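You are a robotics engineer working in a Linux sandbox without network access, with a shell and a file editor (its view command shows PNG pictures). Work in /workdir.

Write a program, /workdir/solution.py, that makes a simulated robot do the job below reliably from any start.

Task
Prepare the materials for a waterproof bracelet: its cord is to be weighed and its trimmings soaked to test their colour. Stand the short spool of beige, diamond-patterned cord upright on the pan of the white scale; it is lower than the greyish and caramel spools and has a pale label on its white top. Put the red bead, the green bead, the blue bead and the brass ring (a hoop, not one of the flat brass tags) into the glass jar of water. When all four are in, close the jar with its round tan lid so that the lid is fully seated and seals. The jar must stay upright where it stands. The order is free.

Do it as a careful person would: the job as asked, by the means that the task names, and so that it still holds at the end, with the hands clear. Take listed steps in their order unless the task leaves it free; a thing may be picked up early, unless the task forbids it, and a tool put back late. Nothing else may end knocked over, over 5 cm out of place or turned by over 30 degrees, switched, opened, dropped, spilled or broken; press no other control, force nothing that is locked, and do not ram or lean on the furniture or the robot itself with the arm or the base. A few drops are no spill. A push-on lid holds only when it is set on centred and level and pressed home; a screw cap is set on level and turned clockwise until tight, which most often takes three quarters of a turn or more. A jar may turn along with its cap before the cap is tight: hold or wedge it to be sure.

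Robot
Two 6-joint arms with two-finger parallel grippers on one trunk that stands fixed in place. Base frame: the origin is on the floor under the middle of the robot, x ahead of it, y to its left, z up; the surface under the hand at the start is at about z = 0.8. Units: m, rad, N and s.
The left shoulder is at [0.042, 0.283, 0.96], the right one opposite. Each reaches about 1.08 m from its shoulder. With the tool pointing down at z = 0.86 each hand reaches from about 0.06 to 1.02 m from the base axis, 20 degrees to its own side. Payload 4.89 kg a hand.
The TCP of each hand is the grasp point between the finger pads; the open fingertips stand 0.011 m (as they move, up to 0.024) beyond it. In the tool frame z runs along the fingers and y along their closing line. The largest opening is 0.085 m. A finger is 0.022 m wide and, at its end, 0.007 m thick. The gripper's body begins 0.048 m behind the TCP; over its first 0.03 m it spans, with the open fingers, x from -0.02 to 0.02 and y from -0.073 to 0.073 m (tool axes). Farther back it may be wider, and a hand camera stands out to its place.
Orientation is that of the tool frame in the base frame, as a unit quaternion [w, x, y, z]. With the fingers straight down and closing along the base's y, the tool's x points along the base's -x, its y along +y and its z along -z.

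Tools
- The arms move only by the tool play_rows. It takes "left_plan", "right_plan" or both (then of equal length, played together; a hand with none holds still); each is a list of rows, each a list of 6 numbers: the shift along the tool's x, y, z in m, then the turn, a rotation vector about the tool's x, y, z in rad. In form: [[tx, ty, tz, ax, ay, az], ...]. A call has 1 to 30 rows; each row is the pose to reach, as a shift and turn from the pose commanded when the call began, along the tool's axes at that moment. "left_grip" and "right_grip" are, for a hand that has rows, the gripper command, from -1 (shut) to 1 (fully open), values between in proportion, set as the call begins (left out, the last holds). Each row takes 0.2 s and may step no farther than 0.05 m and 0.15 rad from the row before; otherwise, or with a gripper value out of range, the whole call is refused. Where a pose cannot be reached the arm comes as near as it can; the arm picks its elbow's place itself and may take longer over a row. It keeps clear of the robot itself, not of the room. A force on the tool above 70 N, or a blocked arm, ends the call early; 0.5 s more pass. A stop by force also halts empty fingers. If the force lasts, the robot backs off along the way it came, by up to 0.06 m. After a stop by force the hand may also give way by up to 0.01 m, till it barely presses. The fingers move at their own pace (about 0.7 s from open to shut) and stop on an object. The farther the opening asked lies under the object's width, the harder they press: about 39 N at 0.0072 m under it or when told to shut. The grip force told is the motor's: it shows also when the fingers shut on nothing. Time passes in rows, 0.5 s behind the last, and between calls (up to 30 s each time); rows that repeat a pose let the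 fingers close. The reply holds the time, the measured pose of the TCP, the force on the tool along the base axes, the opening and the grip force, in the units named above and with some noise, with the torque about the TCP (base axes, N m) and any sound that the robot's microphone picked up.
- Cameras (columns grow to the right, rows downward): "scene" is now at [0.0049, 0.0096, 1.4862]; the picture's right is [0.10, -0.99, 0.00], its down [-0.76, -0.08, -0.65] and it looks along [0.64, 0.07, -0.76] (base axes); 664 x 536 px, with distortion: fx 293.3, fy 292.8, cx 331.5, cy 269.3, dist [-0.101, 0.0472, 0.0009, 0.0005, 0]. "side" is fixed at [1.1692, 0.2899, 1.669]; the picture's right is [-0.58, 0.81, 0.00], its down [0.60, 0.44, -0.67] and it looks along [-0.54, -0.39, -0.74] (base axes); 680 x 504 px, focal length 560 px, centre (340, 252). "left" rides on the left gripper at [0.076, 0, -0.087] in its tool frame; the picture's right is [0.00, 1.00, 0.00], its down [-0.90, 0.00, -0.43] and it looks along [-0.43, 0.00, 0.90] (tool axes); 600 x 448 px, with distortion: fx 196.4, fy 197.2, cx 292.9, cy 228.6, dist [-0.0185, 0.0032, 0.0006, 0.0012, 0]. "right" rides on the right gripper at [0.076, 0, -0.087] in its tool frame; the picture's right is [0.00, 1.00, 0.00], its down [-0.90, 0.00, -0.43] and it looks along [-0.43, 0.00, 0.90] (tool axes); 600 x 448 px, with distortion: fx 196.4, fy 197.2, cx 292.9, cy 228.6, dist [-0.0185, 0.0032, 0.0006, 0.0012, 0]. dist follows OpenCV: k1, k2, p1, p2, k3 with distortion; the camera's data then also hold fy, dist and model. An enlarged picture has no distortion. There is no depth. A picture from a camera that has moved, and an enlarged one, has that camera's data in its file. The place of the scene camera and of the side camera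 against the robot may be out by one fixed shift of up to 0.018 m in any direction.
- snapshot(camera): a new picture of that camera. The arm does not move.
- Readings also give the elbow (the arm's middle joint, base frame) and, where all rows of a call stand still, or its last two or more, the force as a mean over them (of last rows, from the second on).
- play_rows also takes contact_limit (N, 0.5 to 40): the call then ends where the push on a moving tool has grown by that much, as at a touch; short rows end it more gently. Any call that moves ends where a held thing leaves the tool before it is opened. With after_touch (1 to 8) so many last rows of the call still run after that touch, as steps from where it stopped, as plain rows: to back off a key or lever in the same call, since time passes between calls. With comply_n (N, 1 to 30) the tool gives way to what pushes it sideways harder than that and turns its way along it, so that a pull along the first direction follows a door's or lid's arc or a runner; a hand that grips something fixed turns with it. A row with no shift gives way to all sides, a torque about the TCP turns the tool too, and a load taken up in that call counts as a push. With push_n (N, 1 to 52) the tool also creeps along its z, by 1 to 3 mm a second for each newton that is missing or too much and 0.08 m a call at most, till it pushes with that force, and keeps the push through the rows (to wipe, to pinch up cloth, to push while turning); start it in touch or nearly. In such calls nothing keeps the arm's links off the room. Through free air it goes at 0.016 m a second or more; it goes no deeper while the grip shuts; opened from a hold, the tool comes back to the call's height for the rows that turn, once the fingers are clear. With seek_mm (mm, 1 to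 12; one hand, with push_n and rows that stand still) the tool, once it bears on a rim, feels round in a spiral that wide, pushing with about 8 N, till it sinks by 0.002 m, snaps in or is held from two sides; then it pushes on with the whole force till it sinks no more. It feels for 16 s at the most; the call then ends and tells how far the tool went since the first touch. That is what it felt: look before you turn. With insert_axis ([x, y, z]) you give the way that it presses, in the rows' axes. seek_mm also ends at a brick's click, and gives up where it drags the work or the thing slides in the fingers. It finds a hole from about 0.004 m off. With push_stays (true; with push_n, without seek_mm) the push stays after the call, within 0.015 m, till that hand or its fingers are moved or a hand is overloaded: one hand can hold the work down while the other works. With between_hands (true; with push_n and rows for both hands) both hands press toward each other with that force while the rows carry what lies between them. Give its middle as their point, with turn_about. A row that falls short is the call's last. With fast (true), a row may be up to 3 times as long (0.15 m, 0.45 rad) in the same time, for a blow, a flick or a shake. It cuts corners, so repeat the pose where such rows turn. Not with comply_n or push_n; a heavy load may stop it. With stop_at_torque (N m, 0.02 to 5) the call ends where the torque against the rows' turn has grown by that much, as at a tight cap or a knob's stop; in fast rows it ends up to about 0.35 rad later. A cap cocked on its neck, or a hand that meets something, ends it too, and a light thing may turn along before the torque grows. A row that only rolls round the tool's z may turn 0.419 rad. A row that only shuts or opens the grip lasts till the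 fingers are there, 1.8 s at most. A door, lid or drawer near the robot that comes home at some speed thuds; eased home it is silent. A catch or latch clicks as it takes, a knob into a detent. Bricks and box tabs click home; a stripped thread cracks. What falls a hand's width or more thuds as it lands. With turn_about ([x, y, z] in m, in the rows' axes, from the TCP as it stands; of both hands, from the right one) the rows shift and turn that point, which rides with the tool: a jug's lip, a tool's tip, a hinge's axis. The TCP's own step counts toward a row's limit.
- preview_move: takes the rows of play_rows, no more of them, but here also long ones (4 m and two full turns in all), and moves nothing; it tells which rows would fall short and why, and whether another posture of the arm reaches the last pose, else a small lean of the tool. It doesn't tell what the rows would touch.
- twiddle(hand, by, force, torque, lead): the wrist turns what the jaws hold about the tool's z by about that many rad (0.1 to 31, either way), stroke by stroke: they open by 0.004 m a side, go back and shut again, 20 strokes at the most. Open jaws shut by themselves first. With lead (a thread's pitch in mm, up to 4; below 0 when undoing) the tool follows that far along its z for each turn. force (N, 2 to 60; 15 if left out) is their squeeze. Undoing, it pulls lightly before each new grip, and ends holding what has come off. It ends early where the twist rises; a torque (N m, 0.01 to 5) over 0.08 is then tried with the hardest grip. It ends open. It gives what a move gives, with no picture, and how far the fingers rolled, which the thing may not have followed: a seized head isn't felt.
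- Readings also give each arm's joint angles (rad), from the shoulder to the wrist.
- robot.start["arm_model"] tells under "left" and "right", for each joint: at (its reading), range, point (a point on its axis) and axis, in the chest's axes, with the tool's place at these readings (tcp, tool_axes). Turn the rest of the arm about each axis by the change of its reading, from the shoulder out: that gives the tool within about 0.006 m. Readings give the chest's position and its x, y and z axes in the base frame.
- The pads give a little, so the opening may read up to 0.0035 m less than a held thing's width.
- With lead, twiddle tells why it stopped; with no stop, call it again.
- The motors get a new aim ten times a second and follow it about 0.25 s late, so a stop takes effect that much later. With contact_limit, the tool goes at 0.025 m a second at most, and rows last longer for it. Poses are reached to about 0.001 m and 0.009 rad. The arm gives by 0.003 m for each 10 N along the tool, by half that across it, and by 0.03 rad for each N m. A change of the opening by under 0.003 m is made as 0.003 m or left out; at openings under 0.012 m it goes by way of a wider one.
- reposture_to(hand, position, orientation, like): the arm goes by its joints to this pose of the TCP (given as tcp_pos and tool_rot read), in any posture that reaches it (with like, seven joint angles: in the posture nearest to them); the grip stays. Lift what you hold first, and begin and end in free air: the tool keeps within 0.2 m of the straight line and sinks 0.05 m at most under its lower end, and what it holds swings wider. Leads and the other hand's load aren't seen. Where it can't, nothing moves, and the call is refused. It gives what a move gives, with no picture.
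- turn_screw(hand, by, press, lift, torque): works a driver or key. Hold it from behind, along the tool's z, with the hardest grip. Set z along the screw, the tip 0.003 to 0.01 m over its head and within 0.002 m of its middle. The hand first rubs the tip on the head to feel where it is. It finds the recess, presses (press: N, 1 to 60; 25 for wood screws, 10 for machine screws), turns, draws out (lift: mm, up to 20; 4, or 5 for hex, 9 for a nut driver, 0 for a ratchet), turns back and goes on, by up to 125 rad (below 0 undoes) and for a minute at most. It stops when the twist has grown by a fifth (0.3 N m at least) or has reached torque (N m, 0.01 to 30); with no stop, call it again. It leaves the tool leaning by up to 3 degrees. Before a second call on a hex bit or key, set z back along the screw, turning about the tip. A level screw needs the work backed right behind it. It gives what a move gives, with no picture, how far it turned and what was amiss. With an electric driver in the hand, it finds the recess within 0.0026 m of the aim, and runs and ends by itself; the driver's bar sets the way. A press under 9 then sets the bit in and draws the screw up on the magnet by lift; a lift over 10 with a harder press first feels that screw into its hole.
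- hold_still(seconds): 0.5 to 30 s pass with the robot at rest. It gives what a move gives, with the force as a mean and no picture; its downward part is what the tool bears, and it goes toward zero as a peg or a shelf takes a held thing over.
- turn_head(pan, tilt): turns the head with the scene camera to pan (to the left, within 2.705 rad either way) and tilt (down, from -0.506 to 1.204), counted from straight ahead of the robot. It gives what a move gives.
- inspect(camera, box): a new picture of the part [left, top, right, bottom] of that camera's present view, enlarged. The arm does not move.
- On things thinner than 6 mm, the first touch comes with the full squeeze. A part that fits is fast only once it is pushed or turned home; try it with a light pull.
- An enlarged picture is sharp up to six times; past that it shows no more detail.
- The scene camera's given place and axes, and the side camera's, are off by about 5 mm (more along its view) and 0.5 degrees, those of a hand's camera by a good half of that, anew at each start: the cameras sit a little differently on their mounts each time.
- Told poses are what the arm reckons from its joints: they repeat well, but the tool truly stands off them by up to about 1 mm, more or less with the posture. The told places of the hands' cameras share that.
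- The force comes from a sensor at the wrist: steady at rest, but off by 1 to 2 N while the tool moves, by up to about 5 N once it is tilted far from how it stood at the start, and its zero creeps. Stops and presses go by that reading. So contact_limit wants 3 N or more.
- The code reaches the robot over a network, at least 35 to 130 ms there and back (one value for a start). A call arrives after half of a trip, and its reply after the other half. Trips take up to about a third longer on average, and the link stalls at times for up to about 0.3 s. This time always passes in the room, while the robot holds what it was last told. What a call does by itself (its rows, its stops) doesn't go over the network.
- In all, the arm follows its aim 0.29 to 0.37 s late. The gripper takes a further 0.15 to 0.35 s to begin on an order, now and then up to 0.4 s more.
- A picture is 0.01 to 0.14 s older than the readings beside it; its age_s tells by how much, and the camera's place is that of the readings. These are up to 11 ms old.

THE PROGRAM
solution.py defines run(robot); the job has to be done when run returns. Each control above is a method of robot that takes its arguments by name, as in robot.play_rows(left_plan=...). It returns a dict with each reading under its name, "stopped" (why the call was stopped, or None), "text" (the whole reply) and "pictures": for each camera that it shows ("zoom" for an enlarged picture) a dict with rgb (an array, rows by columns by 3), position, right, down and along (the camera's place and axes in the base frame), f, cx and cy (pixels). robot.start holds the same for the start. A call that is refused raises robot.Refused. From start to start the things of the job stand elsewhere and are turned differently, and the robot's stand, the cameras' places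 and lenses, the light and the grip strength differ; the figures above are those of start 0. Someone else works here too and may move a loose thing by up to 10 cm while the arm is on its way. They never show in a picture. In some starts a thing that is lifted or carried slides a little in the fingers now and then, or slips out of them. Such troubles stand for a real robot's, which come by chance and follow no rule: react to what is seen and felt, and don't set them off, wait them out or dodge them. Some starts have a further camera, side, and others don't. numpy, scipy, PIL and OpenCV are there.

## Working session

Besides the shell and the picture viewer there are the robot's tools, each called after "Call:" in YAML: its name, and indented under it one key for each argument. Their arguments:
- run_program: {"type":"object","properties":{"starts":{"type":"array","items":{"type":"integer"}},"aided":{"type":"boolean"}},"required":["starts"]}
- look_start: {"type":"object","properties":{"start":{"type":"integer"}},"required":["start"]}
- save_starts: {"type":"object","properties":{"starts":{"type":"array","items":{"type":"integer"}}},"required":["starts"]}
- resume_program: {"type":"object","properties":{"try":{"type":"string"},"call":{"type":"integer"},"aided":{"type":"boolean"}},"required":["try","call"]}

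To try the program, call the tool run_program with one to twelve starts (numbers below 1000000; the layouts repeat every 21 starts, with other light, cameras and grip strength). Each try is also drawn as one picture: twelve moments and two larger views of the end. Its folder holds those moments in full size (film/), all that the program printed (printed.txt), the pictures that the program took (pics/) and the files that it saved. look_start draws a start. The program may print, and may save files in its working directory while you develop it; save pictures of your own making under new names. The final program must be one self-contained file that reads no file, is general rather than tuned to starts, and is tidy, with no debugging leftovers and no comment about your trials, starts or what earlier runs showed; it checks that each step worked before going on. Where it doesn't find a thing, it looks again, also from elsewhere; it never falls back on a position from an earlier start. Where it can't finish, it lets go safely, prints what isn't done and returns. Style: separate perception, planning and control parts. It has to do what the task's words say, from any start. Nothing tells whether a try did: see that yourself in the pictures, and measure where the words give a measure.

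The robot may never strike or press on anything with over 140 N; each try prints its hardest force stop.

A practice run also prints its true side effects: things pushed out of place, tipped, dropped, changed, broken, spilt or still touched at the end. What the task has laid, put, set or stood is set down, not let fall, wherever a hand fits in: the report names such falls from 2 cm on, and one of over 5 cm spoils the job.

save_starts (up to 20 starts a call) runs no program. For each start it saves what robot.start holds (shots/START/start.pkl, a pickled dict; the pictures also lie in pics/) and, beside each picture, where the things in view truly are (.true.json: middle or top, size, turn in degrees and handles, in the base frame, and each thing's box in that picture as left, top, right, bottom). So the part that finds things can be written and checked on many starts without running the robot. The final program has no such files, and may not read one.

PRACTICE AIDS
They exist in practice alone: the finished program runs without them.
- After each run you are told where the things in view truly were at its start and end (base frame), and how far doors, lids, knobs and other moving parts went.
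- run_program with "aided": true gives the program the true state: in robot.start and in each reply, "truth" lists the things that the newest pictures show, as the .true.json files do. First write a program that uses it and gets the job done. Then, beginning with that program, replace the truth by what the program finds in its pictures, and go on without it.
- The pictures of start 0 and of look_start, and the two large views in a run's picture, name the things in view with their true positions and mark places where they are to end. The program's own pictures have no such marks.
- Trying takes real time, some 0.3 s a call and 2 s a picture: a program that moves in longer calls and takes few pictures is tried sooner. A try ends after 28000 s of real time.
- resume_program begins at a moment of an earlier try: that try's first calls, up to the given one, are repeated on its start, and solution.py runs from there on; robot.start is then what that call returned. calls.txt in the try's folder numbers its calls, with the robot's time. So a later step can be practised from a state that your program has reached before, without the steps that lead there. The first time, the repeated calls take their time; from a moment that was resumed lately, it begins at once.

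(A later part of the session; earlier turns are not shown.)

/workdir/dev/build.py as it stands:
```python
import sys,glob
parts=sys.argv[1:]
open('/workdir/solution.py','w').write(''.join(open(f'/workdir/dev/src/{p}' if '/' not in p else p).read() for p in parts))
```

View /workdir/runs/017_start42/film.png

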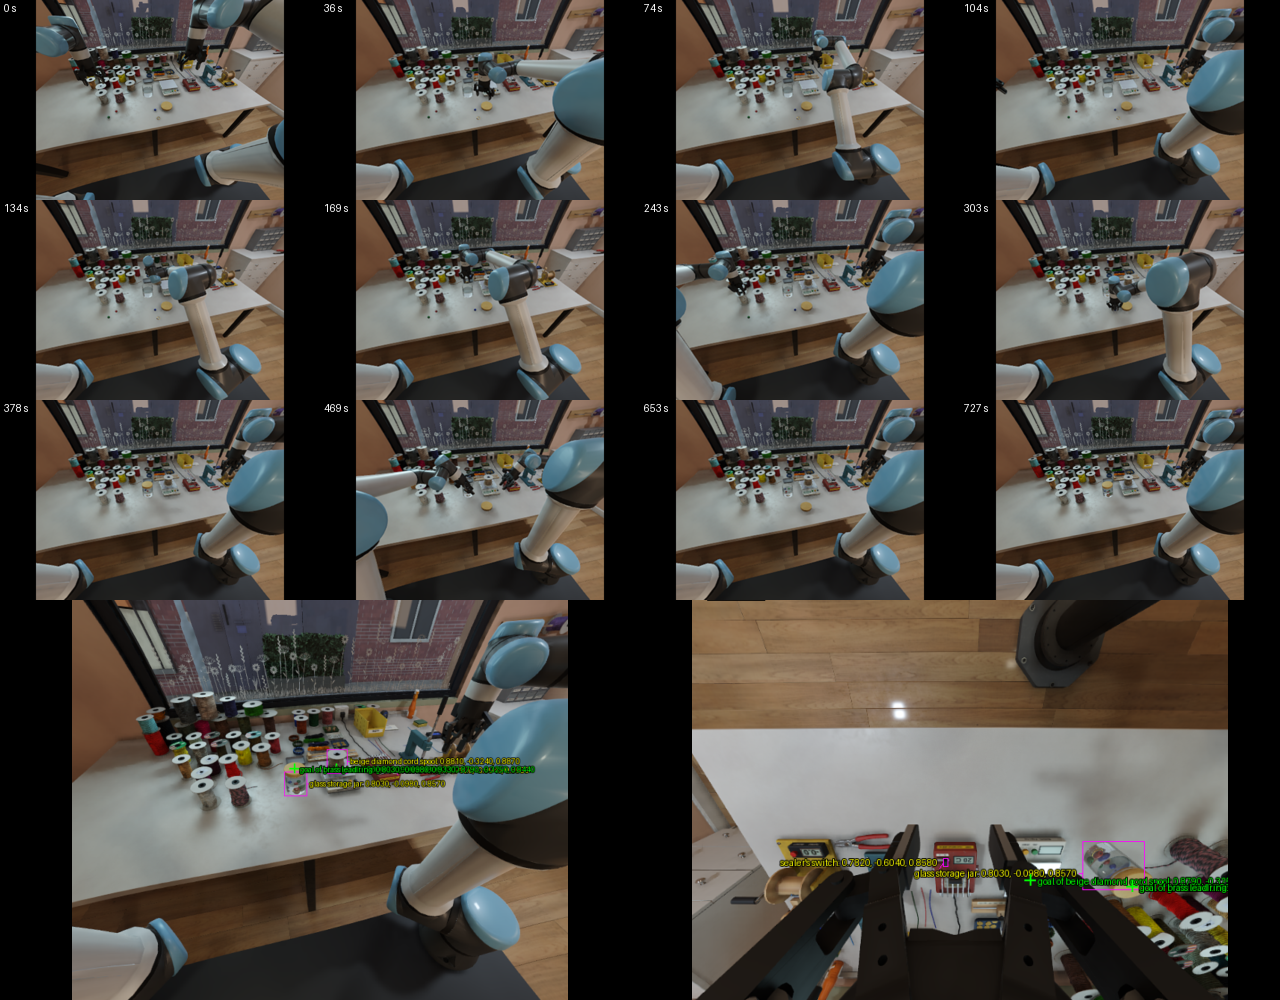

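```bash
cd /workdir/runs; short(){ sed -e 's/the commanded pose.*//' -e 's/stopped in row/STOP/' | cut -c1-${1:-260}; }; awk '/>> close_jar/{n++} n==1' 017_start47/log.txt | grep -v picture | short; echo; awk '/>> close_jar/{n++} n==4' 017_start47/log.txt | grep -v picture | short | tail -32
```

```text
>> close_jar()
      #174 t=339.3 play  r8:[0.6245,-0.1812,0.9901,0.006,-0.0,0.002] F[0.8,0.5,0.1] w0.0265 
   spot(lid, right, [0.5482, -0.1807, 0.8], 0.1200) -> (View, ([0.5486, -0.1807, 0.8], 0.0000))
   spot(lid, right, [0.5486, -0.1807, 0.8], 0.0300) -> (View, ([0.5486, -0.1808, 0.8], 0.0000))
      #177 t=341.9 play  r8:[0.6798,-0.0329,0.9901,-0.004,-0.002,-0.006] F[0.5,-0.3,0.1] w0.0265 
   spot(jar, right, [0.6037, -0.0327, 0.8], 0.1200) -> (View, ([0.6028, -0.0327, 0.8], 0.0000))
   spot(jar, right, [0.6028, -0.0327, 0.8], 0.0300) -> (View, ([0.6035, -0.0328, 0.8], 0.0000))
>> carry_lid([0.6035, -0.0328, 0.9055])
   plan_cradle([0.5486, -0.1808, 0.8], [0.6035, -0.0328, 0.9055], [0.6035, -0.0328, 0.8]) -> ((0.6100, 0.0000), <(13, 3)>, <(13,)>)
>> cradle_lid((0.6100, 0.0000), [0.5486, -0.1808, 0.8], 1.3090)
      #180 t=347.3 play  r20:[0.4819,-0.5806,1.169,0.006,0.002,0.004] F[1.0,0.4,-0.2] w0.0265 
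      #181 t=349.4 play left_grip=0.18 right_grip=0.18 l5:[0.4778,0.5795,1.1683,0.0,0.002,-0.002] F[0.1,0.6,-0.3] w0.0504 r5:[0.482,-0.5805,1.169,0.006,0.002,0.004] F[1.0,0.5,-0.2] w0.0504 
      #182 t=354.3 play  l21:[0.4526,0.132,1.077,-2.0859,0.3604,-0.0949] F[-0.1,1.8,0.1] w0.0504 r21:[0.5911,-0.3538,1.0764,-0.1631,-0.362,0.0922] F[0.5,1.1,0.5] w0.0504 
      #183 t=357.9 play  l14:[0.4376,-0.1512,1.0192,-3.4043,0.5857,-0.1573] F[0.2,1.7,0.8] w0.0504 r14:[0.6606,-0.2115,1.0179,-0.263,-0.5938,0.1585] F[1.0,2.4,0.7] w0.0504 
      #184 t=359.6 play  l5:[0.4746,-0.1607,0.9392,-3.4046,0.5919,-0.1582] F[-0.3,2.2,1.3] w0.0504 r5:[0.6227,-0.2004,0.9397,-0.2627,-0.5854,0.1593] F[1.2,2.4,0.8] w0.0504 
      #185 t=360.9 play  l3:[0.4743,-0.1606,0.8904,-3.4025,0.5941,-0.1579] F[-0.9,2.5,1.4] w0.0504 r3:[0.6228,-0.2016,0.8894,-0.2607,-0.5878,0.1569] F[1.3,2.2,1.1] w0.0504 
   spot(lid, right, [0.5486, -0.1808, 0.8], 0.0300) -> (View, ([0.5483, -0.181, 0.8], 0.0000))
      #187 t=362.7 play  l5:[0.4745,-0.1611,0.859,-3.4043,0.5854,-0.1593] F[-0.4,2.3,1.3] w0.0504 r5:[0.623,-0.2003,0.8596,-0.2607,-0.5878,0.1569] F[1.4,2.1,0.9] w0.0504 
      #188 t=363.6 play  l1:[0.4745,-0.1611,0.8591,-3.4043,0.5854,-0.1593] F[-0.4,2.1,1.4] w0.0504 r1:[0.6231,-0.2004,0.8597,-0.2627,-0.5857,0.1573] F[1.2,2.2,1.0] w0.0504 
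      #189 t=366.2 play contact_limit=4.00 l9:[0.4739,-0.1612,0.829,-3.4043,0.5854,-0.1593] F[0.1,2.0,1.2] w0.0504 r9:[0.6229,-0.2006,0.8288,-0.2627,-0.5857,0.1573] F[1.1,2.1,1.0] w0.0504 
      #190 t=367.3 play  l2:[0.4824,-0.1625,0.8301,-3.4025,0.5941,-0.1579] F[-0.7,2.6,0.4] w0.0504 r2:[0.6146,-0.1985,0.8296,-0.263,-0.5957,0.1587] F[1.2,2.0,0.5] w0.0504 
      #191 t=368.2 play  l1:[0.4827,-0.1624,0.829,-3.4043,0.5857,-0.1573] F[-0.3,2.0,1.2] w0.0504 r1:[0.6158,-0.1986,0.8297,-0.2627,-0.5854,0.1593] F[1.1,1.9,0.1] w0.0504 
      #192 t=369.3 hold seconds=0.50 l0:[0.4826,-0.1624,0.829,-3.4043,0.5857,-0.1573] F[-0.4,2.1,1.1] w0.0504 r0:[0.6155,-0.1986,0.8297,-0.2627,-0.5876,0.1575] F[1.0,1.7,0.4] w0.0504 
      #193 t=371.0 play  l5:[0.4886,-0.1646,0.8291,-3.402,0.5835,-0.1562] F[-2.5,3.2,0.9] w0.0504 r5:[0.6094,-0.1974,0.8297,-0.2627,-0.5876,0.1575] F[3.4,0.9,0.5] w0.0508 
      #194 t=372.1 play  l2:[0.4887,-0.1643,0.8291,-3.3999,0.584,-0.1537] F[-3.4,3.4,0.6] w0.0508 r2:[0.6089,-0.1972,0.83,-0.2627,-0.5857,0.1573] F[4.1,0.5,0.5] w0.0508 
      #195 t=373.2 play  l2:[0.4891,-0.1648,0.8292,-3.3978,0.5823,-0.1528] F[-5.9,5.3,0.6] w0.0508 r2:[0.6086,-0.1974,0.8306,-0.2625,-0.5833,0.1568] F[6.5,-1.3,0.5] w0.0511 
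      #196 t=374.3 play  l2:[0.489,-0.1648,0.8291,-3.3978,0.5826,-0.1508] F[-8.9,4.7,0.9] w0.0511 r2:[0.6082,-0.1976,0.8303,-0.2625,-0.5814,0.1566] F[9.1,-1.5,0.6] w0.0511 
      #197 t=375.4 play  l2:[0.4891,-0.1649,0.8291,-3.3999,0.5802,-0.1532] F[-10.5,5.8,1.2] w0.0517 r2:[0.6079,-0.1977,0.8303,-0.2625,-0.5795,0.1564] F[11.4,-2.0,0.5] w0.0517 
   cradle_lid((0.6100, 0.0000), [0.5486, -0.1808, 0.8], 1.3090) -> (-0.0070, {left:[-0.4, 2.1, 1.1], right:[1.0, 1.7, 0.4]})
      #198 t=377.8 play  l5:[0.4886,-0.1647,0.8378,-3.3976,0.5807,-0.1464] F[-11.8,7.6,-0.7] w0.0481 r5:[0.6091,-0.198,0.8409,-0.2583,-0.5802,0.1532] F[13.2,-3.2,0.7] w0.0497 
      #199 t=380.6 play  l11:[0.4888,-0.1654,0.9721,-3.3958,0.5831,-0.1482] F[-13.8,8.3,-0.2] w0.0481 r11:[0.6095,-0.1985,0.9747,-0.2581,-0.5799,0.151] F[15.0,-4.2,-0.1] w0.0491 
      #200 t=384.0 play  l13:[0.5433,-0.0168,0.9724,-3.3976,0.5804,-0.1484] F[-14.0,6.9,0.1] w0.0481 r13:[0.6642,-0.0502,0.9745,-0.2583,-0.5824,0.1514] F[14.4,-3.6,1.3] w0.0491 
      #201 t=385.5 play  l4:[0.5434,-0.0175,0.9503,-3.3978,0.5829,-0.1488] F[-13.3,7.4,0.3] w0.0481 r4:[0.6642,-0.0507,0.9522,-0.2604,-0.58,0.1538] F[14.1,-3.1,0.8] w0.0491 
      #202 t=388.0 play contact_limit=5.00 l9:[0.5426,-0.0167,0.9343,-3.3978,0.5832,-0.1468] F[-3.6,4.0,0.5] w0.0468 r9:[0.6649,-0.0507,0.9352,-0.2581,-0.5778,0.1527] F[5.2,1.7,-0.7] w0.0468 heard: snap | STOP 9 (right hand): the force on the tool changed by a
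      #203 t=389.9 play  l6:[0.5287,-0.0134,0.9348,-3.3978,0.5848,-0.149] F[0.4,1.8,1.1] w0.05 r6:[0.6788,-0.0546,0.9356,-0.2581,-0.5778,0.1527] F[0.4,2.1,0.5] w0.05 
      #204 t=391.4 play  l4:[0.5286,-0.0136,0.9897,-3.3978,0.5829,-0.1488] F[-0.2,1.5,0.5] w0.05 r4:[0.6796,-0.0546,0.9895,-0.2581,-0.5778,0.1527] F[1.2,1.9,0.4] w0.05 
      #205 t=396.5 play  l21:[0.4977,0.3507,1.1014,-1.3152,0.2246,-0.0569] F[-0.3,0.9,0.0] w0.05 r21:[0.5571,-0.3762,1.1008,-0.1027,-0.2237,0.0597] F[0.8,1.5,0.0] w0.05 
      #206 t=400.0 play  l14:[0.4792,0.5806,1.1717,-0.0,0.0,0.002] F[-0.1,0.6,-0.9] w0.05 r14:[0.4795,-0.5798,1.1709,-0.006,-0.008,0.004] F[0.6,0.7,-0.2] w0.05 
   carry_lid([0.6035, -0.0328, 0.9055]) -> None
   close_jar() -> None
>> lid_is_home()
      #207 t=404.5 play  r19:[0.6771,-0.0318,1.0941,0.002,0.008,-0.006] F[0.5,-0.1,0.2] w0.05 
   spot(lid, right, [0.6035, -0.0328, 0.9055], 0.1200) -> (View, ([0.6023, -0.0344, 0.9055], 0.0000))
      #209 t=406.0 play  r3:[0.6784,-0.0344,1.0953,0.002,-0.002,0.004] F[0.3,0.0,0.0] w0.05 
   spot(lid, right, [0.6023, -0.0344, 0.9055], 0.0300) -> (View, ([0.6027, -0.0342, 0.9055], 0.0000))
   plan_pick([0.6784, -0.0344, 1.0953, 0.002, -0.002, 0.004], [0.6035, -0.0328, 0.9305], 0.0500) -> [0.6035, -0.0328, 0.8211, 0.0, 0.0, 0.0]
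      #211 t=408.6 play  r9:[0.6039,-0.0335,0.972,0.002,-0.002,0.002] F[0.7,0.3,0.5] w0.05 
      #212 t=409.6 play  r1:[0.604,-0.0324,0.9721,0.002,0.0,-0.006] F[0.5,0.0,0.4] w0.05 
      #213 t=410.5 play  r1:[0.6028,-0.0324,0.9708,0.002,-0.002,0.002] F[0.4,-0.3,0.5] w0.05 
      #214 t=413.3 play contact_limit=3.00 r11:[0.6028,-0.0334,0.95,0.002,-0.002,0.002] F[0.9,0.2,0.7] w0.05 STOP 11 (right hand): the force on the tool changed by as much as was asked; 
      #215 t=417.6 play push_n=30.00 r15:[0.6031,-0.0334,0.9496,0.002,0.004,0.0] F[-4.6,-3.0,30.8] w0.0491 
      #216 t=418.9 play  r2:[0.6031,-0.0335,0.95,0.002,0.002,-0.002] F[-2.2,-0.9,14.4] w0.0475 
      #217 t=420.2 play  r2:[0.6031,-0.0334,0.9505,0.002,0.0,0.0] F[0.5,0.3,0.1] w0.0464 STOP 2 (right hand): the held thing left the tool; 
!! lid_is_home: STOP 2 (right hand): the held thing left the tool; 

   spot(lid, right, [0.5452, -0.1843, 0.8], 0.0300) -> (View, ([0.5452, -0.1843, 0.8], 0.0000))
      #390 t=747.4 play  r8:[0.6786,-0.0331,0.9907,-0.002,-0.002,0.0] F[0.3,0.5,0.2] w0.0504 
   spot(jar, right, [0.6036, -0.0338, 0.8], 0.1200) -> (View, ([0.6037, -0.0338, 0.8], 0.0000))
   spot(jar, right, [0.6037, -0.0338, 0.8], 0.0300) -> (View, ([0.6041, -0.034, 0.8], 0.0000))
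>> carry_lid([0.6041, -0.034, 0.9055])
   plan_cradle([0.5452, -0.1843, 0.8], [0.6041, -0.034, 0.9055], [0.6041, -0.034, 0.8]) -> ((0.6100, 0.0000), <(13, 3)>, <(13,)>)
>> cradle_lid((0.6100, 0.0000), [0.5452, -0.1843, 0.8], 0.6109)
      #393 t=752.8 play  r20:[0.4823,-0.5821,1.1676,0.006,-0.0,0.004] F[0.8,0.4,-0.4] w0.0504 
      #394 t=754.5 play left_grip=0.18 right_grip=0.18 l5:[0.4816,0.5795,1.1702,-0.004,-0.004,-0.002] F[0.2,-0.7,-0.8] w0.05 r5:[0.4824,-0.582,1.1676,0.006,-0.0,0.004] F[0.8,0.5,-0.4] w0.0504 
      #395 t=759.5 play  l21:[0.4812,0.001,1.0382,1.8915,0.3038,-0.4264] F[0.0,0.7,0.9] w0.05 r21:[0.5944,-0.3199,1.0395,-0.8264,-0.2987,0.4269] F[0.6,1.9,0.2] w0.0504 
      #396 t=761.2 play  l5:[0.481,-0.0896,1.0178,2.1834,0.352,-0.4941] F[-0.4,0.9,1.4] w0.05 r5:[0.6117,-0.2789,1.0193,-0.961,-0.3505,0.4966] F[1.1,2.1,-0.2] w0.0504 
      #397 t=762.9 play  l5:[0.502,-0.1215,0.9396,2.1852,0.3488,-0.501] F[-0.6,0.7,1.4] w0.05 r5:[0.5898,-0.2469,0.9398,-0.9592,-0.3529,0.4973] F[1.3,2.5,0.1] w0.0504 
      #398 t=764.2 play  l3:[0.5004,-0.1213,0.8892,2.1852,0.3488,-0.501] F[-0.6,0.6,1.5] w0.05 r3:[0.5903,-0.2467,0.8891,-0.9573,-0.3504,0.5068] F[1.5,2.2,0.1] w0.0504 
   spot(lid, right, [0.5452, -0.1843, 0.8], 0.0300) -> (View, ([0.5448, -0.1845, 0.8], 0.0000))
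      #400 t=765.9 play  l4:[0.5016,-0.1215,0.8595,2.174,0.3452,-0.4957] F[-0.5,0.4,1.4] w0.05 r4:[0.5889,-0.2479,0.8598,-0.9582,-0.3422,0.496] F[1.5,1.9,0.1] w0.0504 
      #401 t=766.8 play  l1:[0.5015,-0.1215,0.8595,2.1843,0.3595,-0.5023] F[-0.3,0.3,1.9] w0.05 r1:[0.5893,-0.2467,0.8599,-0.961,-0.3523,0.4974] F[1.8,1.9,0.0] w0.0504 
      #402 t=769.3 play contact_limit=4.00 l9:[0.5015,-0.1215,0.8298,2.1843,0.3577,-0.5015] F[-0.3,-0.1,1.6] w0.05 r9:[0.5896,-0.2467,0.8297,-0.9639,-0.3517,0.4981] F[1.0,2.4,0.0] w0.0504 
      #403 t=770.5 play  l2:[0.5057,-0.1275,0.83,2.1852,0.3488,-0.501] F[-0.4,0.4,1.4] w0.05 r2:[0.5844,-0.241,0.8296,-0.9639,-0.3517,0.4981] F[1.4,1.7,-0.2] w0.0504 
      #404 t=771.4 play  l1:[0.5055,-0.1283,0.8289,2.174,0.347,-0.4966] F[0.2,1.7,1.4] w0.05 r1:[0.5846,-0.2412,0.8291,-0.9582,-0.3427,0.5029] F[1.6,1.8,-0.3] w0.0504 
      #405 t=772.5 hold seconds=0.50 l0:[0.5055,-0.1283,0.829,2.174,0.347,-0.4966] F[0.3,1.4,1.5] w0.05 r0:[0.5844,-0.2412,0.8294,-0.9592,-0.3428,0.5035] F[1.3,2.0,-0.2] w0.0504 
      #406 t=774.2 play  l5:[0.509,-0.133,0.8293,2.1768,0.345,-0.4924] F[-3.1,3.6,2.1] w0.0504 r5:[0.5815,-0.2368,0.8293,-0.9629,-0.3398,0.5029] F[3.1,-1.3,-0.5] w0.0504 
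      #407 t=775.3 play  l2:[0.5092,-0.1328,0.8292,2.1797,0.3473,-0.4926] F[-4.1,4.9,2.1] w0.0504 r2:[0.5814,-0.2363,0.8297,-0.9648,-0.3375,0.5021] F[4.3,-2.7,-0.3] w0.0504 
      #408 t=776.5 play  l2:[0.5101,-0.133,0.829,2.1825,0.3481,-0.4875] F[-6.1,8.5,2.3] w0.0504 r2:[0.5812,-0.2362,0.83,-0.9676,-0.3351,0.5019] F[6.3,-6.3,-0.3] w0.0508 
   cradle_lid((0.6100, 0.0000), [0.5452, -0.1843, 0.8], 0.6109) -> (-0.0050, {left:[0.3, 1.4, 1.5], right:[1.3, 2.0, -0.2]})
      #409 t=778.2 play  l5:[0.5095,-0.1335,0.8375,2.1825,0.3454,-0.4885] F[-4.0,7.2,0.1] w0.0504 r5:[0.5814,-0.2362,0.8401,-0.9648,-0.3347,0.503] F[5.4,-4.5,-0.4] w0.0508 
      #410 t=781.1 play  l11:[0.5105,-0.1356,0.9727,2.1768,0.3458,-0.4951] F[0.1,0.6,0.9] w0.05 r11:[0.5791,-0.2346,0.9733,-0.9592,-0.3428,0.5035] F[1.7,1.9,-0.1] w0.0504 
      #411 t=783.0 play  l6:[0.5025,-0.123,0.9731,2.174,0.347,-0.4966] F[-1.1,-0.1,1.2] w0.05 r6:[0.587,-0.2465,0.9731,-0.9592,-0.3428,0.5035] F[0.9,2.5,0.0] w0.0504 
      #412 t=784.1 play  l2:[0.502,-0.1232,0.9896,2.1852,0.3488,-0.501] F[-0.2,0.5,0.9] w0.05 r2:[0.5882,-0.2457,0.9895,-0.9602,-0.3527,0.5023] F[1.1,2.2,-0.7] w0.0504 
      #413 t=789.0 play  l21:[0.4824,0.4843,1.1446,0.2954,0.0517,-0.0753] F[0.7,-0.4,-0.2] w0.05 r21:[0.4962,-0.5343,1.146,-0.1282,-0.0458,0.0671] F[1.3,0.7,-0.3] w0.0504 
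      #414 t=790.7 play  l5:[0.4786,0.5801,1.1698,0.0,0.006,0.0] F[0.7,-0.2,-1.0] w0.05 r5:[0.4814,-0.5799,1.1707,0.006,0.0,-0.004] F[0.3,0.8,-0.3] w0.0504 
!! carry_lid: the lid slipped out of the hands
!! close_jar: the lid slipped out of the hands
```

```bash
cd /workdir/runs; short(){ sed -e 's/the commanded pose.*//' -e 's/stopped in row/STOP/' | cut -c1-${1:-260}; }; awk '/>> soak\(red/{n++} n==1' 017_start61/log.txt | short 200 | head -40
```

```text
>> soak(red bead)
      #100 t=192.4 play  r21:[0.4949,-0.5046,1.1457,0.3866,0.0067,0.0074] F[0.0,0.1,0.5] w0.0353 
      #101 t=194.2 play  r5:[0.4816,-0.5803,1.1698,0.004,0.004,0.0] F[0.5,0.0,-0.3] w0.0353 
      #102 t=198.6 play  l18:[0.6638,0.1232,0.9901,-0.0,-0.004,0.0] F[0.1,0.2,0.1] w0.0851 
      #103 picture left
   spot(red bead, left, [0.5878, 0.1235, 0.8], 0.1200) -> (View, ([0.57, 0.1308, 0.8], 0.0000))
      #104 t=200.3 play  l4:[0.6463,0.1309,0.9908,-0.0,0.006,0.0] F[0.4,-0.1,-0.6] w0.0851 
      #105 picture left
   spot(red bead, left, [0.57, 0.1308, 0.8], 0.0300) -> (View, ([0.5699, 0.1307, 0.8], 0.0000))
   plan_pick([0.6463, 0.1309, 0.9908, -0.0, 0.006, 0.0], [0.5699, 0.1307, 0.8], 0.0330) -> [0.5699, 0.1307, 0.8234, 0.0, 0.0, 0.0]
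      #106 t=202.9 play left_grip=-0.22 l5:[0.6463,0.1308,0.9907,-0.0,0.006,0.0] F[0.1,0.3,-0.5] w0.0328 
      #107 t=205.7 play  l10:[0.5699,0.1304,0.8831,-0.0,-0.004,0.0] F[0.3,0.6,0.3] w0.0328 
      #108 picture left
   spot(red bead, left, [0.5699, 0.1307, 0.8], 0.0300) -> (View, ([0.57, 0.1301, 0.8], 0.0000))
      #109 t=207.6 play  l5:[0.5697,0.1303,0.8485,-0.0,0.006,0.0] F[-0.2,0.1,-0.1] w0.0328 
      #110 t=209.6 play contact_limit=3.00 l6:[0.5696,0.1305,0.8297,-0.0,0.006,0.0] F[-0.7,0.3,0.0] w0.0328 
      #111 t=211.4 play contact_limit=3.00 l6:[0.5696,0.1302,0.8232,-0.0,0.004,0.0] F[0.1,-0.6,0.7] w0.0328 STOP 6 (left hand): the force on the tool changed by as much as was asked; 
      #112 t=212.3 play  l1:[0.5698,0.1304,0.8251,-0.0,0.006,0.0] F[0.0,-0.4,-0.5] w0.0328 
      #113 t=214.7 play left_grip=-0.74 l5:[0.5698,0.1303,0.8251,-0.0,0.006,0.0] F[0.1,-0.4,-0.5] w0.0196 
   plan_release([0.5698, 0.1303, 0.8251, -0.0, 0.006, 0.0], [0.6497, -0.0491, 0.8], 0.0260) -> [0.6497, -0.0491, 0.903, 0.0, 0.0, 0.0]
      #114 t=218.8 play  l16:[0.6504,-0.0488,0.9689,0.002,0.002,-0.004] F[-0.4,0.0,0.0] w0.0196 
      #115 picture left
   spot(jar, left, [0.6497, -0.0491, 0.8], 0.0300) -> (View, None)
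      #116 t=222.8 play  l15:[0.5696,0.1307,0.8458,-0.0,0.004,0.002] F[0.2,0.2,0.1] w0.0196 
      #117 t=225.4 play contact_limit=3.00 l9:[0.5695,0.1305,0.826,-0.0,0.004,0.002] F[-0.3,-0.3,0.0] w0.0196 
      #118 t=227.6 play left_grip=-0.39 l5:[0.5695,0.1305,0.826,-0.0,0.004,0.002] F[0.0,-0.4,-0.1] w0.0265 
      #119 t=232.6 play  l21:[0.4838,0.5688,1.1663,0.0,0.004,0.0] F[0.6,-0.1,-0.4] w0.0265 
      #120 t=233.8 play  l2:[0.4814,0.5801,1.1704,-0.0,0.004,0.002] F[0.2,-0.1,0.0] w0.0265 
      #121 t=238.6 play  r20:[0.7252,-0.049,0.9897,0.004,0.006,0.0] F[-0.5,-0.8,0.8] w0.0353 
      #122 picture right
   spot(jar, right, [0.6497, -0.0491, 0.8], 0.1200) -> (View, ([0.6496, -0.0491, 0.8], 0.0000))
      #123 picture right
   spot(jar, right, [0.6496, -0.0491, 0.8], 0.0300) -> (View, ([0.6502, -0.0488, 0.8], 0.0000))
!! soak: the jar is no longer where it was
```

```bash
cd /workdir; ls; ls dev dev/src; wc -l dev/src/*; cat dev/mk.sh; cat dev/trace.py
```

```text
dev
pics
runs
shots
solution.py
start0
dev:
a.png
build.py
collect.py
common.py
data.py
ev_obs.py
ev_obs2.py
ev_obs3.py
ev_obs4.py
ev_plan.py
ev_plan2.py
ev_plan3.py
ev_scene.py
exp1.py
exp2.py
explib.py
hand.py
kin.py
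lib0.py
list.txt
m_scene.png
m_side.png
mk.sh
mm.py
mont.py
search.py
src
trace.py

dev/src:
00_head.py
10_geometry.py
20_camera.py
22_detect.py
24_recognise.py
30_planning.py
32_plans.py
40_control.py
50_scout.py
52_job.py
   44 dev/src/00_head.py
   84 dev/src/10_geometry.py
   37 dev/src/20_camera.py
  259 dev/src/22_detect.py
  106 dev/src/24_recognise.py
  136 dev/src/30_planning.py
  141 dev/src/32_plans.py
  122 dev/src/40_control.py
  125 dev/src/50_scout.py
  235 dev/src/52_job.py
 1289 total
#!/bin/bash
cd /workdir/dev; python3 build.py $(cd src; ls [0-9]*.py) "$@" && python3 -c "
import ast,sys; ast.parse(open('/workdir/solution.py').read()); exec(open('/workdir/solution.py').read())" && wc -l /workdir/solution.py


# ---- development tracing
import time as _time, traceback as _tb
def log(*a):
    with open('log.txt','a') as f: print(*a,file=f)
def _note(o): return ' | '.join(l for l in o['text'].split('\n') if l and not any(l.startswith(x) for x in('left_','right_','time','chest','head','left joints','right joints')))
def _fmt(v):
    if isinstance(v,np.ndarray): return str(v.round(4).tolist()) if v.size<8 else f'<{v.shape}>'
    if isinstance(v,dict): return '{'+', '.join(f'{k}:{_fmt(x)}' for k,x in v.items())+'}'
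    if isinstance(v,(tuple,list)): return '('+', '.join(_fmt(x) for x in v[:8])+')'
    if isinstance(v,float): return f'{v:.4f}'
    return v if isinstance(v,str) else str(v) if v is None or isinstance(v,(int,bool,np.bool_)) else type(v).__name__
_N=[0]
def _wrap(owner,name,pre=False):
    f=getattr(owner,name) if owner else globals()[name]
    def g(*a,**k):
        args=', '.join(_fmt(x) for x in a[1 if owner else 0:] if not isinstance(x,(Arm,list)) and not (isinstance(x,dict) and isinstance(next(iter(x.values()),0),Arm)))
        if pre: log(f'>> {name}({args})')
        try: r=f(*a,**k)
        except Trouble as e: log(f'!! {name}: {e}'); raise
        log(f'   {name}({args}) -> {_fmt(r)}'); return r
    setattr(owner,name,g) if owner else globals().__setitem__(name,g)
for _n in('weigh_spool','soak','close_jar','lid_is_home','spool_is_on_pan','cradle_lid','carry_lid'): _wrap(Job,_n,True)
for _n in('spot','sees_in_jar'): _wrap(Scout,_n)
for _n in('fit_mount','plan_pick','plan_release','plan_carry','plan_cradle','spool_obstacles'): _wrap(None,_n)
_call=Body.call
def _c(self,control,**k):
    r=_call(self,control,**k); _N[0]+=1; o=self.reading
    hs=[h for h in HANDS if h+'_plan' in k] or HANDS
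    log(f"      #{_N[0]} t={o['time']:.1f} {control[:4]} "+' '.join(f'{a}={v:.2f}' for a,v in k.items() if not a.endswith('plan'))+' '+' '.join(f"{h[0]}{len(k.get(h+'_plan',[]))}:{_fmt(self.pose(h))} F{o[h+'_force']} w{o[h+'_grip_width']}" for h in hs).replace(', ',',')+' '+_note(o)[:150])
    return r
Body.call=_c
_pic=Eyes.picture
def _p(self,name,*a):
    _N[0]+=1; log(f'      #{_N[0]} picture {name}'); return _pic(self,name,*a)
Eyes.picture=_p
_run=run
def run(robot):
    try: _run(robot)
    except Exception: log(_tb.format_exc()); raise
```

```bash
cd /workdir/dev/src; cat 00_head* 10_geometry* 20_camera*
```

```text
"""Stand the beige spool on the scale, put three beads and a ring into the jar, close the jar.

Parts: geometry, perception (pictures to places), planning (places to poses),
control (poses to robot calls) and the job itself.  Units are m, rad and N, in the base frame.
"""
import collections
import copy
import itertools

import cv2
import numpy as np
from scipy import interpolate, ndimage, optimize
from scipy.spatial.transform import Rotation

HANDS = ("left", "right")
SIDE = {"left": 1.0, "right": -1.0}
UP = np.array([0.0, 0.0, 1.0])

SPOOL, SCALE, JAR, LID, RING = "beige spool", "scale", "jar", "lid", "brass ring"
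BEADS = ("red bead", "green bead", "blue bead")

# Sizes of the things of the job; heights are those of their tops in the base frame.
TABLE = 0.8
BEAD_RADIUS, BEAD_HEIGHT = 0.010, 0.016
RING_RADIUS, RING_HEIGHT = 0.0147, 0.004
JAR_RADIUS, JAR_RIM = 0.050, TABLE + 0.114
WATER_RADIUS, WATER_LEVEL = 0.0473, TABLE + 0.060
LID_RADIUS, LID_EDGE, LID_TOP = 0.0504, TABLE + 0.022, TABLE + 0.025
LID_RISE = 0.1055  # from lying on the table to being seated on the jar
SPOOL_RADIUS, FLANGE_HEIGHT = 0.049, 0.085
HUB_RADIUS, HUB_HEIGHT = 0.0165, 0.087
PAN_TOP, PAN_HALF = TABLE + 0.044, 0.074
KEY_SPACING, KEY_TO_PAN = 0.028, (0.115, 0.010)
TALL_SPOOL_TOP = TABLE + 0.113
RADIUS = {SPOOL: SPOOL_RADIUS, SCALE: 0.125, JAR: JAR_RADIUS, LID: LID_RADIUS, RING: RING_RADIUS,
          **dict.fromkeys(BEADS, BEAD_RADIUS)}

MAX_OPENING = 0.085
PAD_HALF_WIDTH, PAD_THICKNESS = 0.011, 0.007


class Trouble(Exception):
    """A step cannot be carried on."""


# ------------------------------------------------------------------------------------------------
# Geometry
#
# A pose is [x, y, z, roll, lean_x, lean_y]: the tool points down with its camera toward the robot,
# is rolled about the vertical and is then leaned, so that the fingers point toward `lean` by the
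# length of that vector.
# ------------------------------------------------------------------------------------------------

POINTING_DOWN = np.diag([-1.0, 1.0, -1.0])


def heading(angle):
    """The level unit vector (x, y) at this angle."""
    return np.stack([np.cos(angle), np.sin(angle)], -1)


def bearing(vector):
    return np.arctan2(vector[..., 1], vector[..., 0])


def distance(a, b):
    """The level distance between places."""
    return np.linalg.norm(np.asarray(a)[..., :2] - np.asarray(b)[..., :2], axis=-1)


def at_height(place, z):
    """A copy of a place or a pose, at another height."""
    return np.r_[place[:2], z, place[3:]]


def shifted(pose, shift):
    pose = np.array(pose, float)
    pose[..., :3] += shift
    return pose


def turns(vectors):
    """Rotation matrices for an array of rotation vectors."""
    matrices = Rotation.from_rotvec(np.reshape(vectors, (-1, 3))).as_matrix()
    return matrices.reshape(np.shape(vectors)[:-1] + (3, 3))


def tool_axes(pose):
    """The tool's axes (columns) for one pose or an array of poses."""
    pose = np.asarray(pose, float)
    lean = np.stack([pose[..., 5], -pose[..., 4], np.zeros(pose.shape[:-1])], -1)
    return turns(lean) @ turns(pose[..., 3:4] * UP) @ POINTING_DOWN


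def pose_from_axes(position, axes):
    fingers = axes[:, 2]
    lean = heading(bearing(fingers)) * np.arccos(np.clip(-fingers[2], -1, 1))
    upright = turns([-lean[1], lean[0], 0.0]) @ axes
    return np.r_[position, bearing(-upright[:, 0]), lean]


def pose_with(point, place, roll, tilt=0.0):
    """The pose that brings a point of the tool to a place.

    The tool is tilted about its closing line; a positive tilt raises the camera.
    """
    pose = np.r_[0.0, 0.0, 0.0, roll, -tilt * heading(roll)]
    return shifted(pose, np.asarray(place) - tool_axes(pose) @ point)


def place_of(point, pose):
    """Where a point of the tool is at a pose."""
    return pose[:3] + tool_axes(pose) @ point


def placed(grip, place, angle):
    """A pose given about a thing's foot, once the thing stands at a place and is turned by an angle."""
    angle = np.asarray(angle, float)[..., None]
    turn = turns(angle * UP)
    position = place + turn @ grip[:3]
    attitude = np.concatenate([grip[3] + angle, turn[..., :2, :2] @ grip[4:]], -1)
    return np.concatenate([position, np.broadcast_to(attitude, position.shape)], -1)


def finger_reach(opening):
    """How far the fingertips stand beyond the TCP; the fingers swing on parallel links."""
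    return np.sqrt(0.0575 ** 2 - (opening / 2 - 0.0055) ** 2) - 0.033


# ------------------------------------------------------------------------------------------------
# Perception
#
# Pictures are redrawn as plans: views from straight above onto a level plane, at true scale, with
# colours as shares of the table's own.  Things are found in the plan at the height of their tops.
# ------------------------------------------------------------------------------------------------

class Camera:
    """A pinhole camera; its axes are the picture's right, down and the way it looks."""

    def __init__(self, picture):
        self.position = np.array(picture["position"], float)
        self.axes = np.array([picture[name] for name in ("right", "down", "along")], float).T
        self.focal = np.array([picture["f"], picture.get("fy", picture["f"])], float)
        self.middle = np.array([picture["cx"], picture["cy"]], float)
        self.radial = picture["dist"][:2] if picture.get("dist") is not None else (0.0, 0.0)
        self.size = np.array(picture["rgb"].shape[1::-1])

    def moved(self, turn, shift, about=np.zeros(3)):
        """This camera after a turn (a matrix) about a point and a shift."""
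        camera = copy.copy(self)
        camera.position, camera.axes = about + turn @ (self.position - about) + shift, turn @ self.axes
        return camera

    def pixels(self, points):
        seen = (np.asarray(points) - self.position) @ self.axes
        flat = seen[..., :2] / np.maximum(seen[..., 2:], 1e-3)
        square = np.minimum((flat ** 2).sum(-1, keepdims=True), 3.0)
        return self.middle + self.focal * flat * (1 + self.radial[0] * square + self.radial[1] * square ** 2)

    def box_around(self, centre, half):
        """The part of the picture that shows a level square, or None if it is out of view."""
        corners = self.pixels(centre + half * np.array([[1, 1, 0], [1, -1, 0], [-1, 1, 0], [-1, -1, 0]]))
        low, high = np.clip(corners.min(0), 0, self.size), np.clip(corners.max(0), 0, self.size)
        return [int(v) for v in (*low, *high)] if (high - low).min() > 20 else None
```

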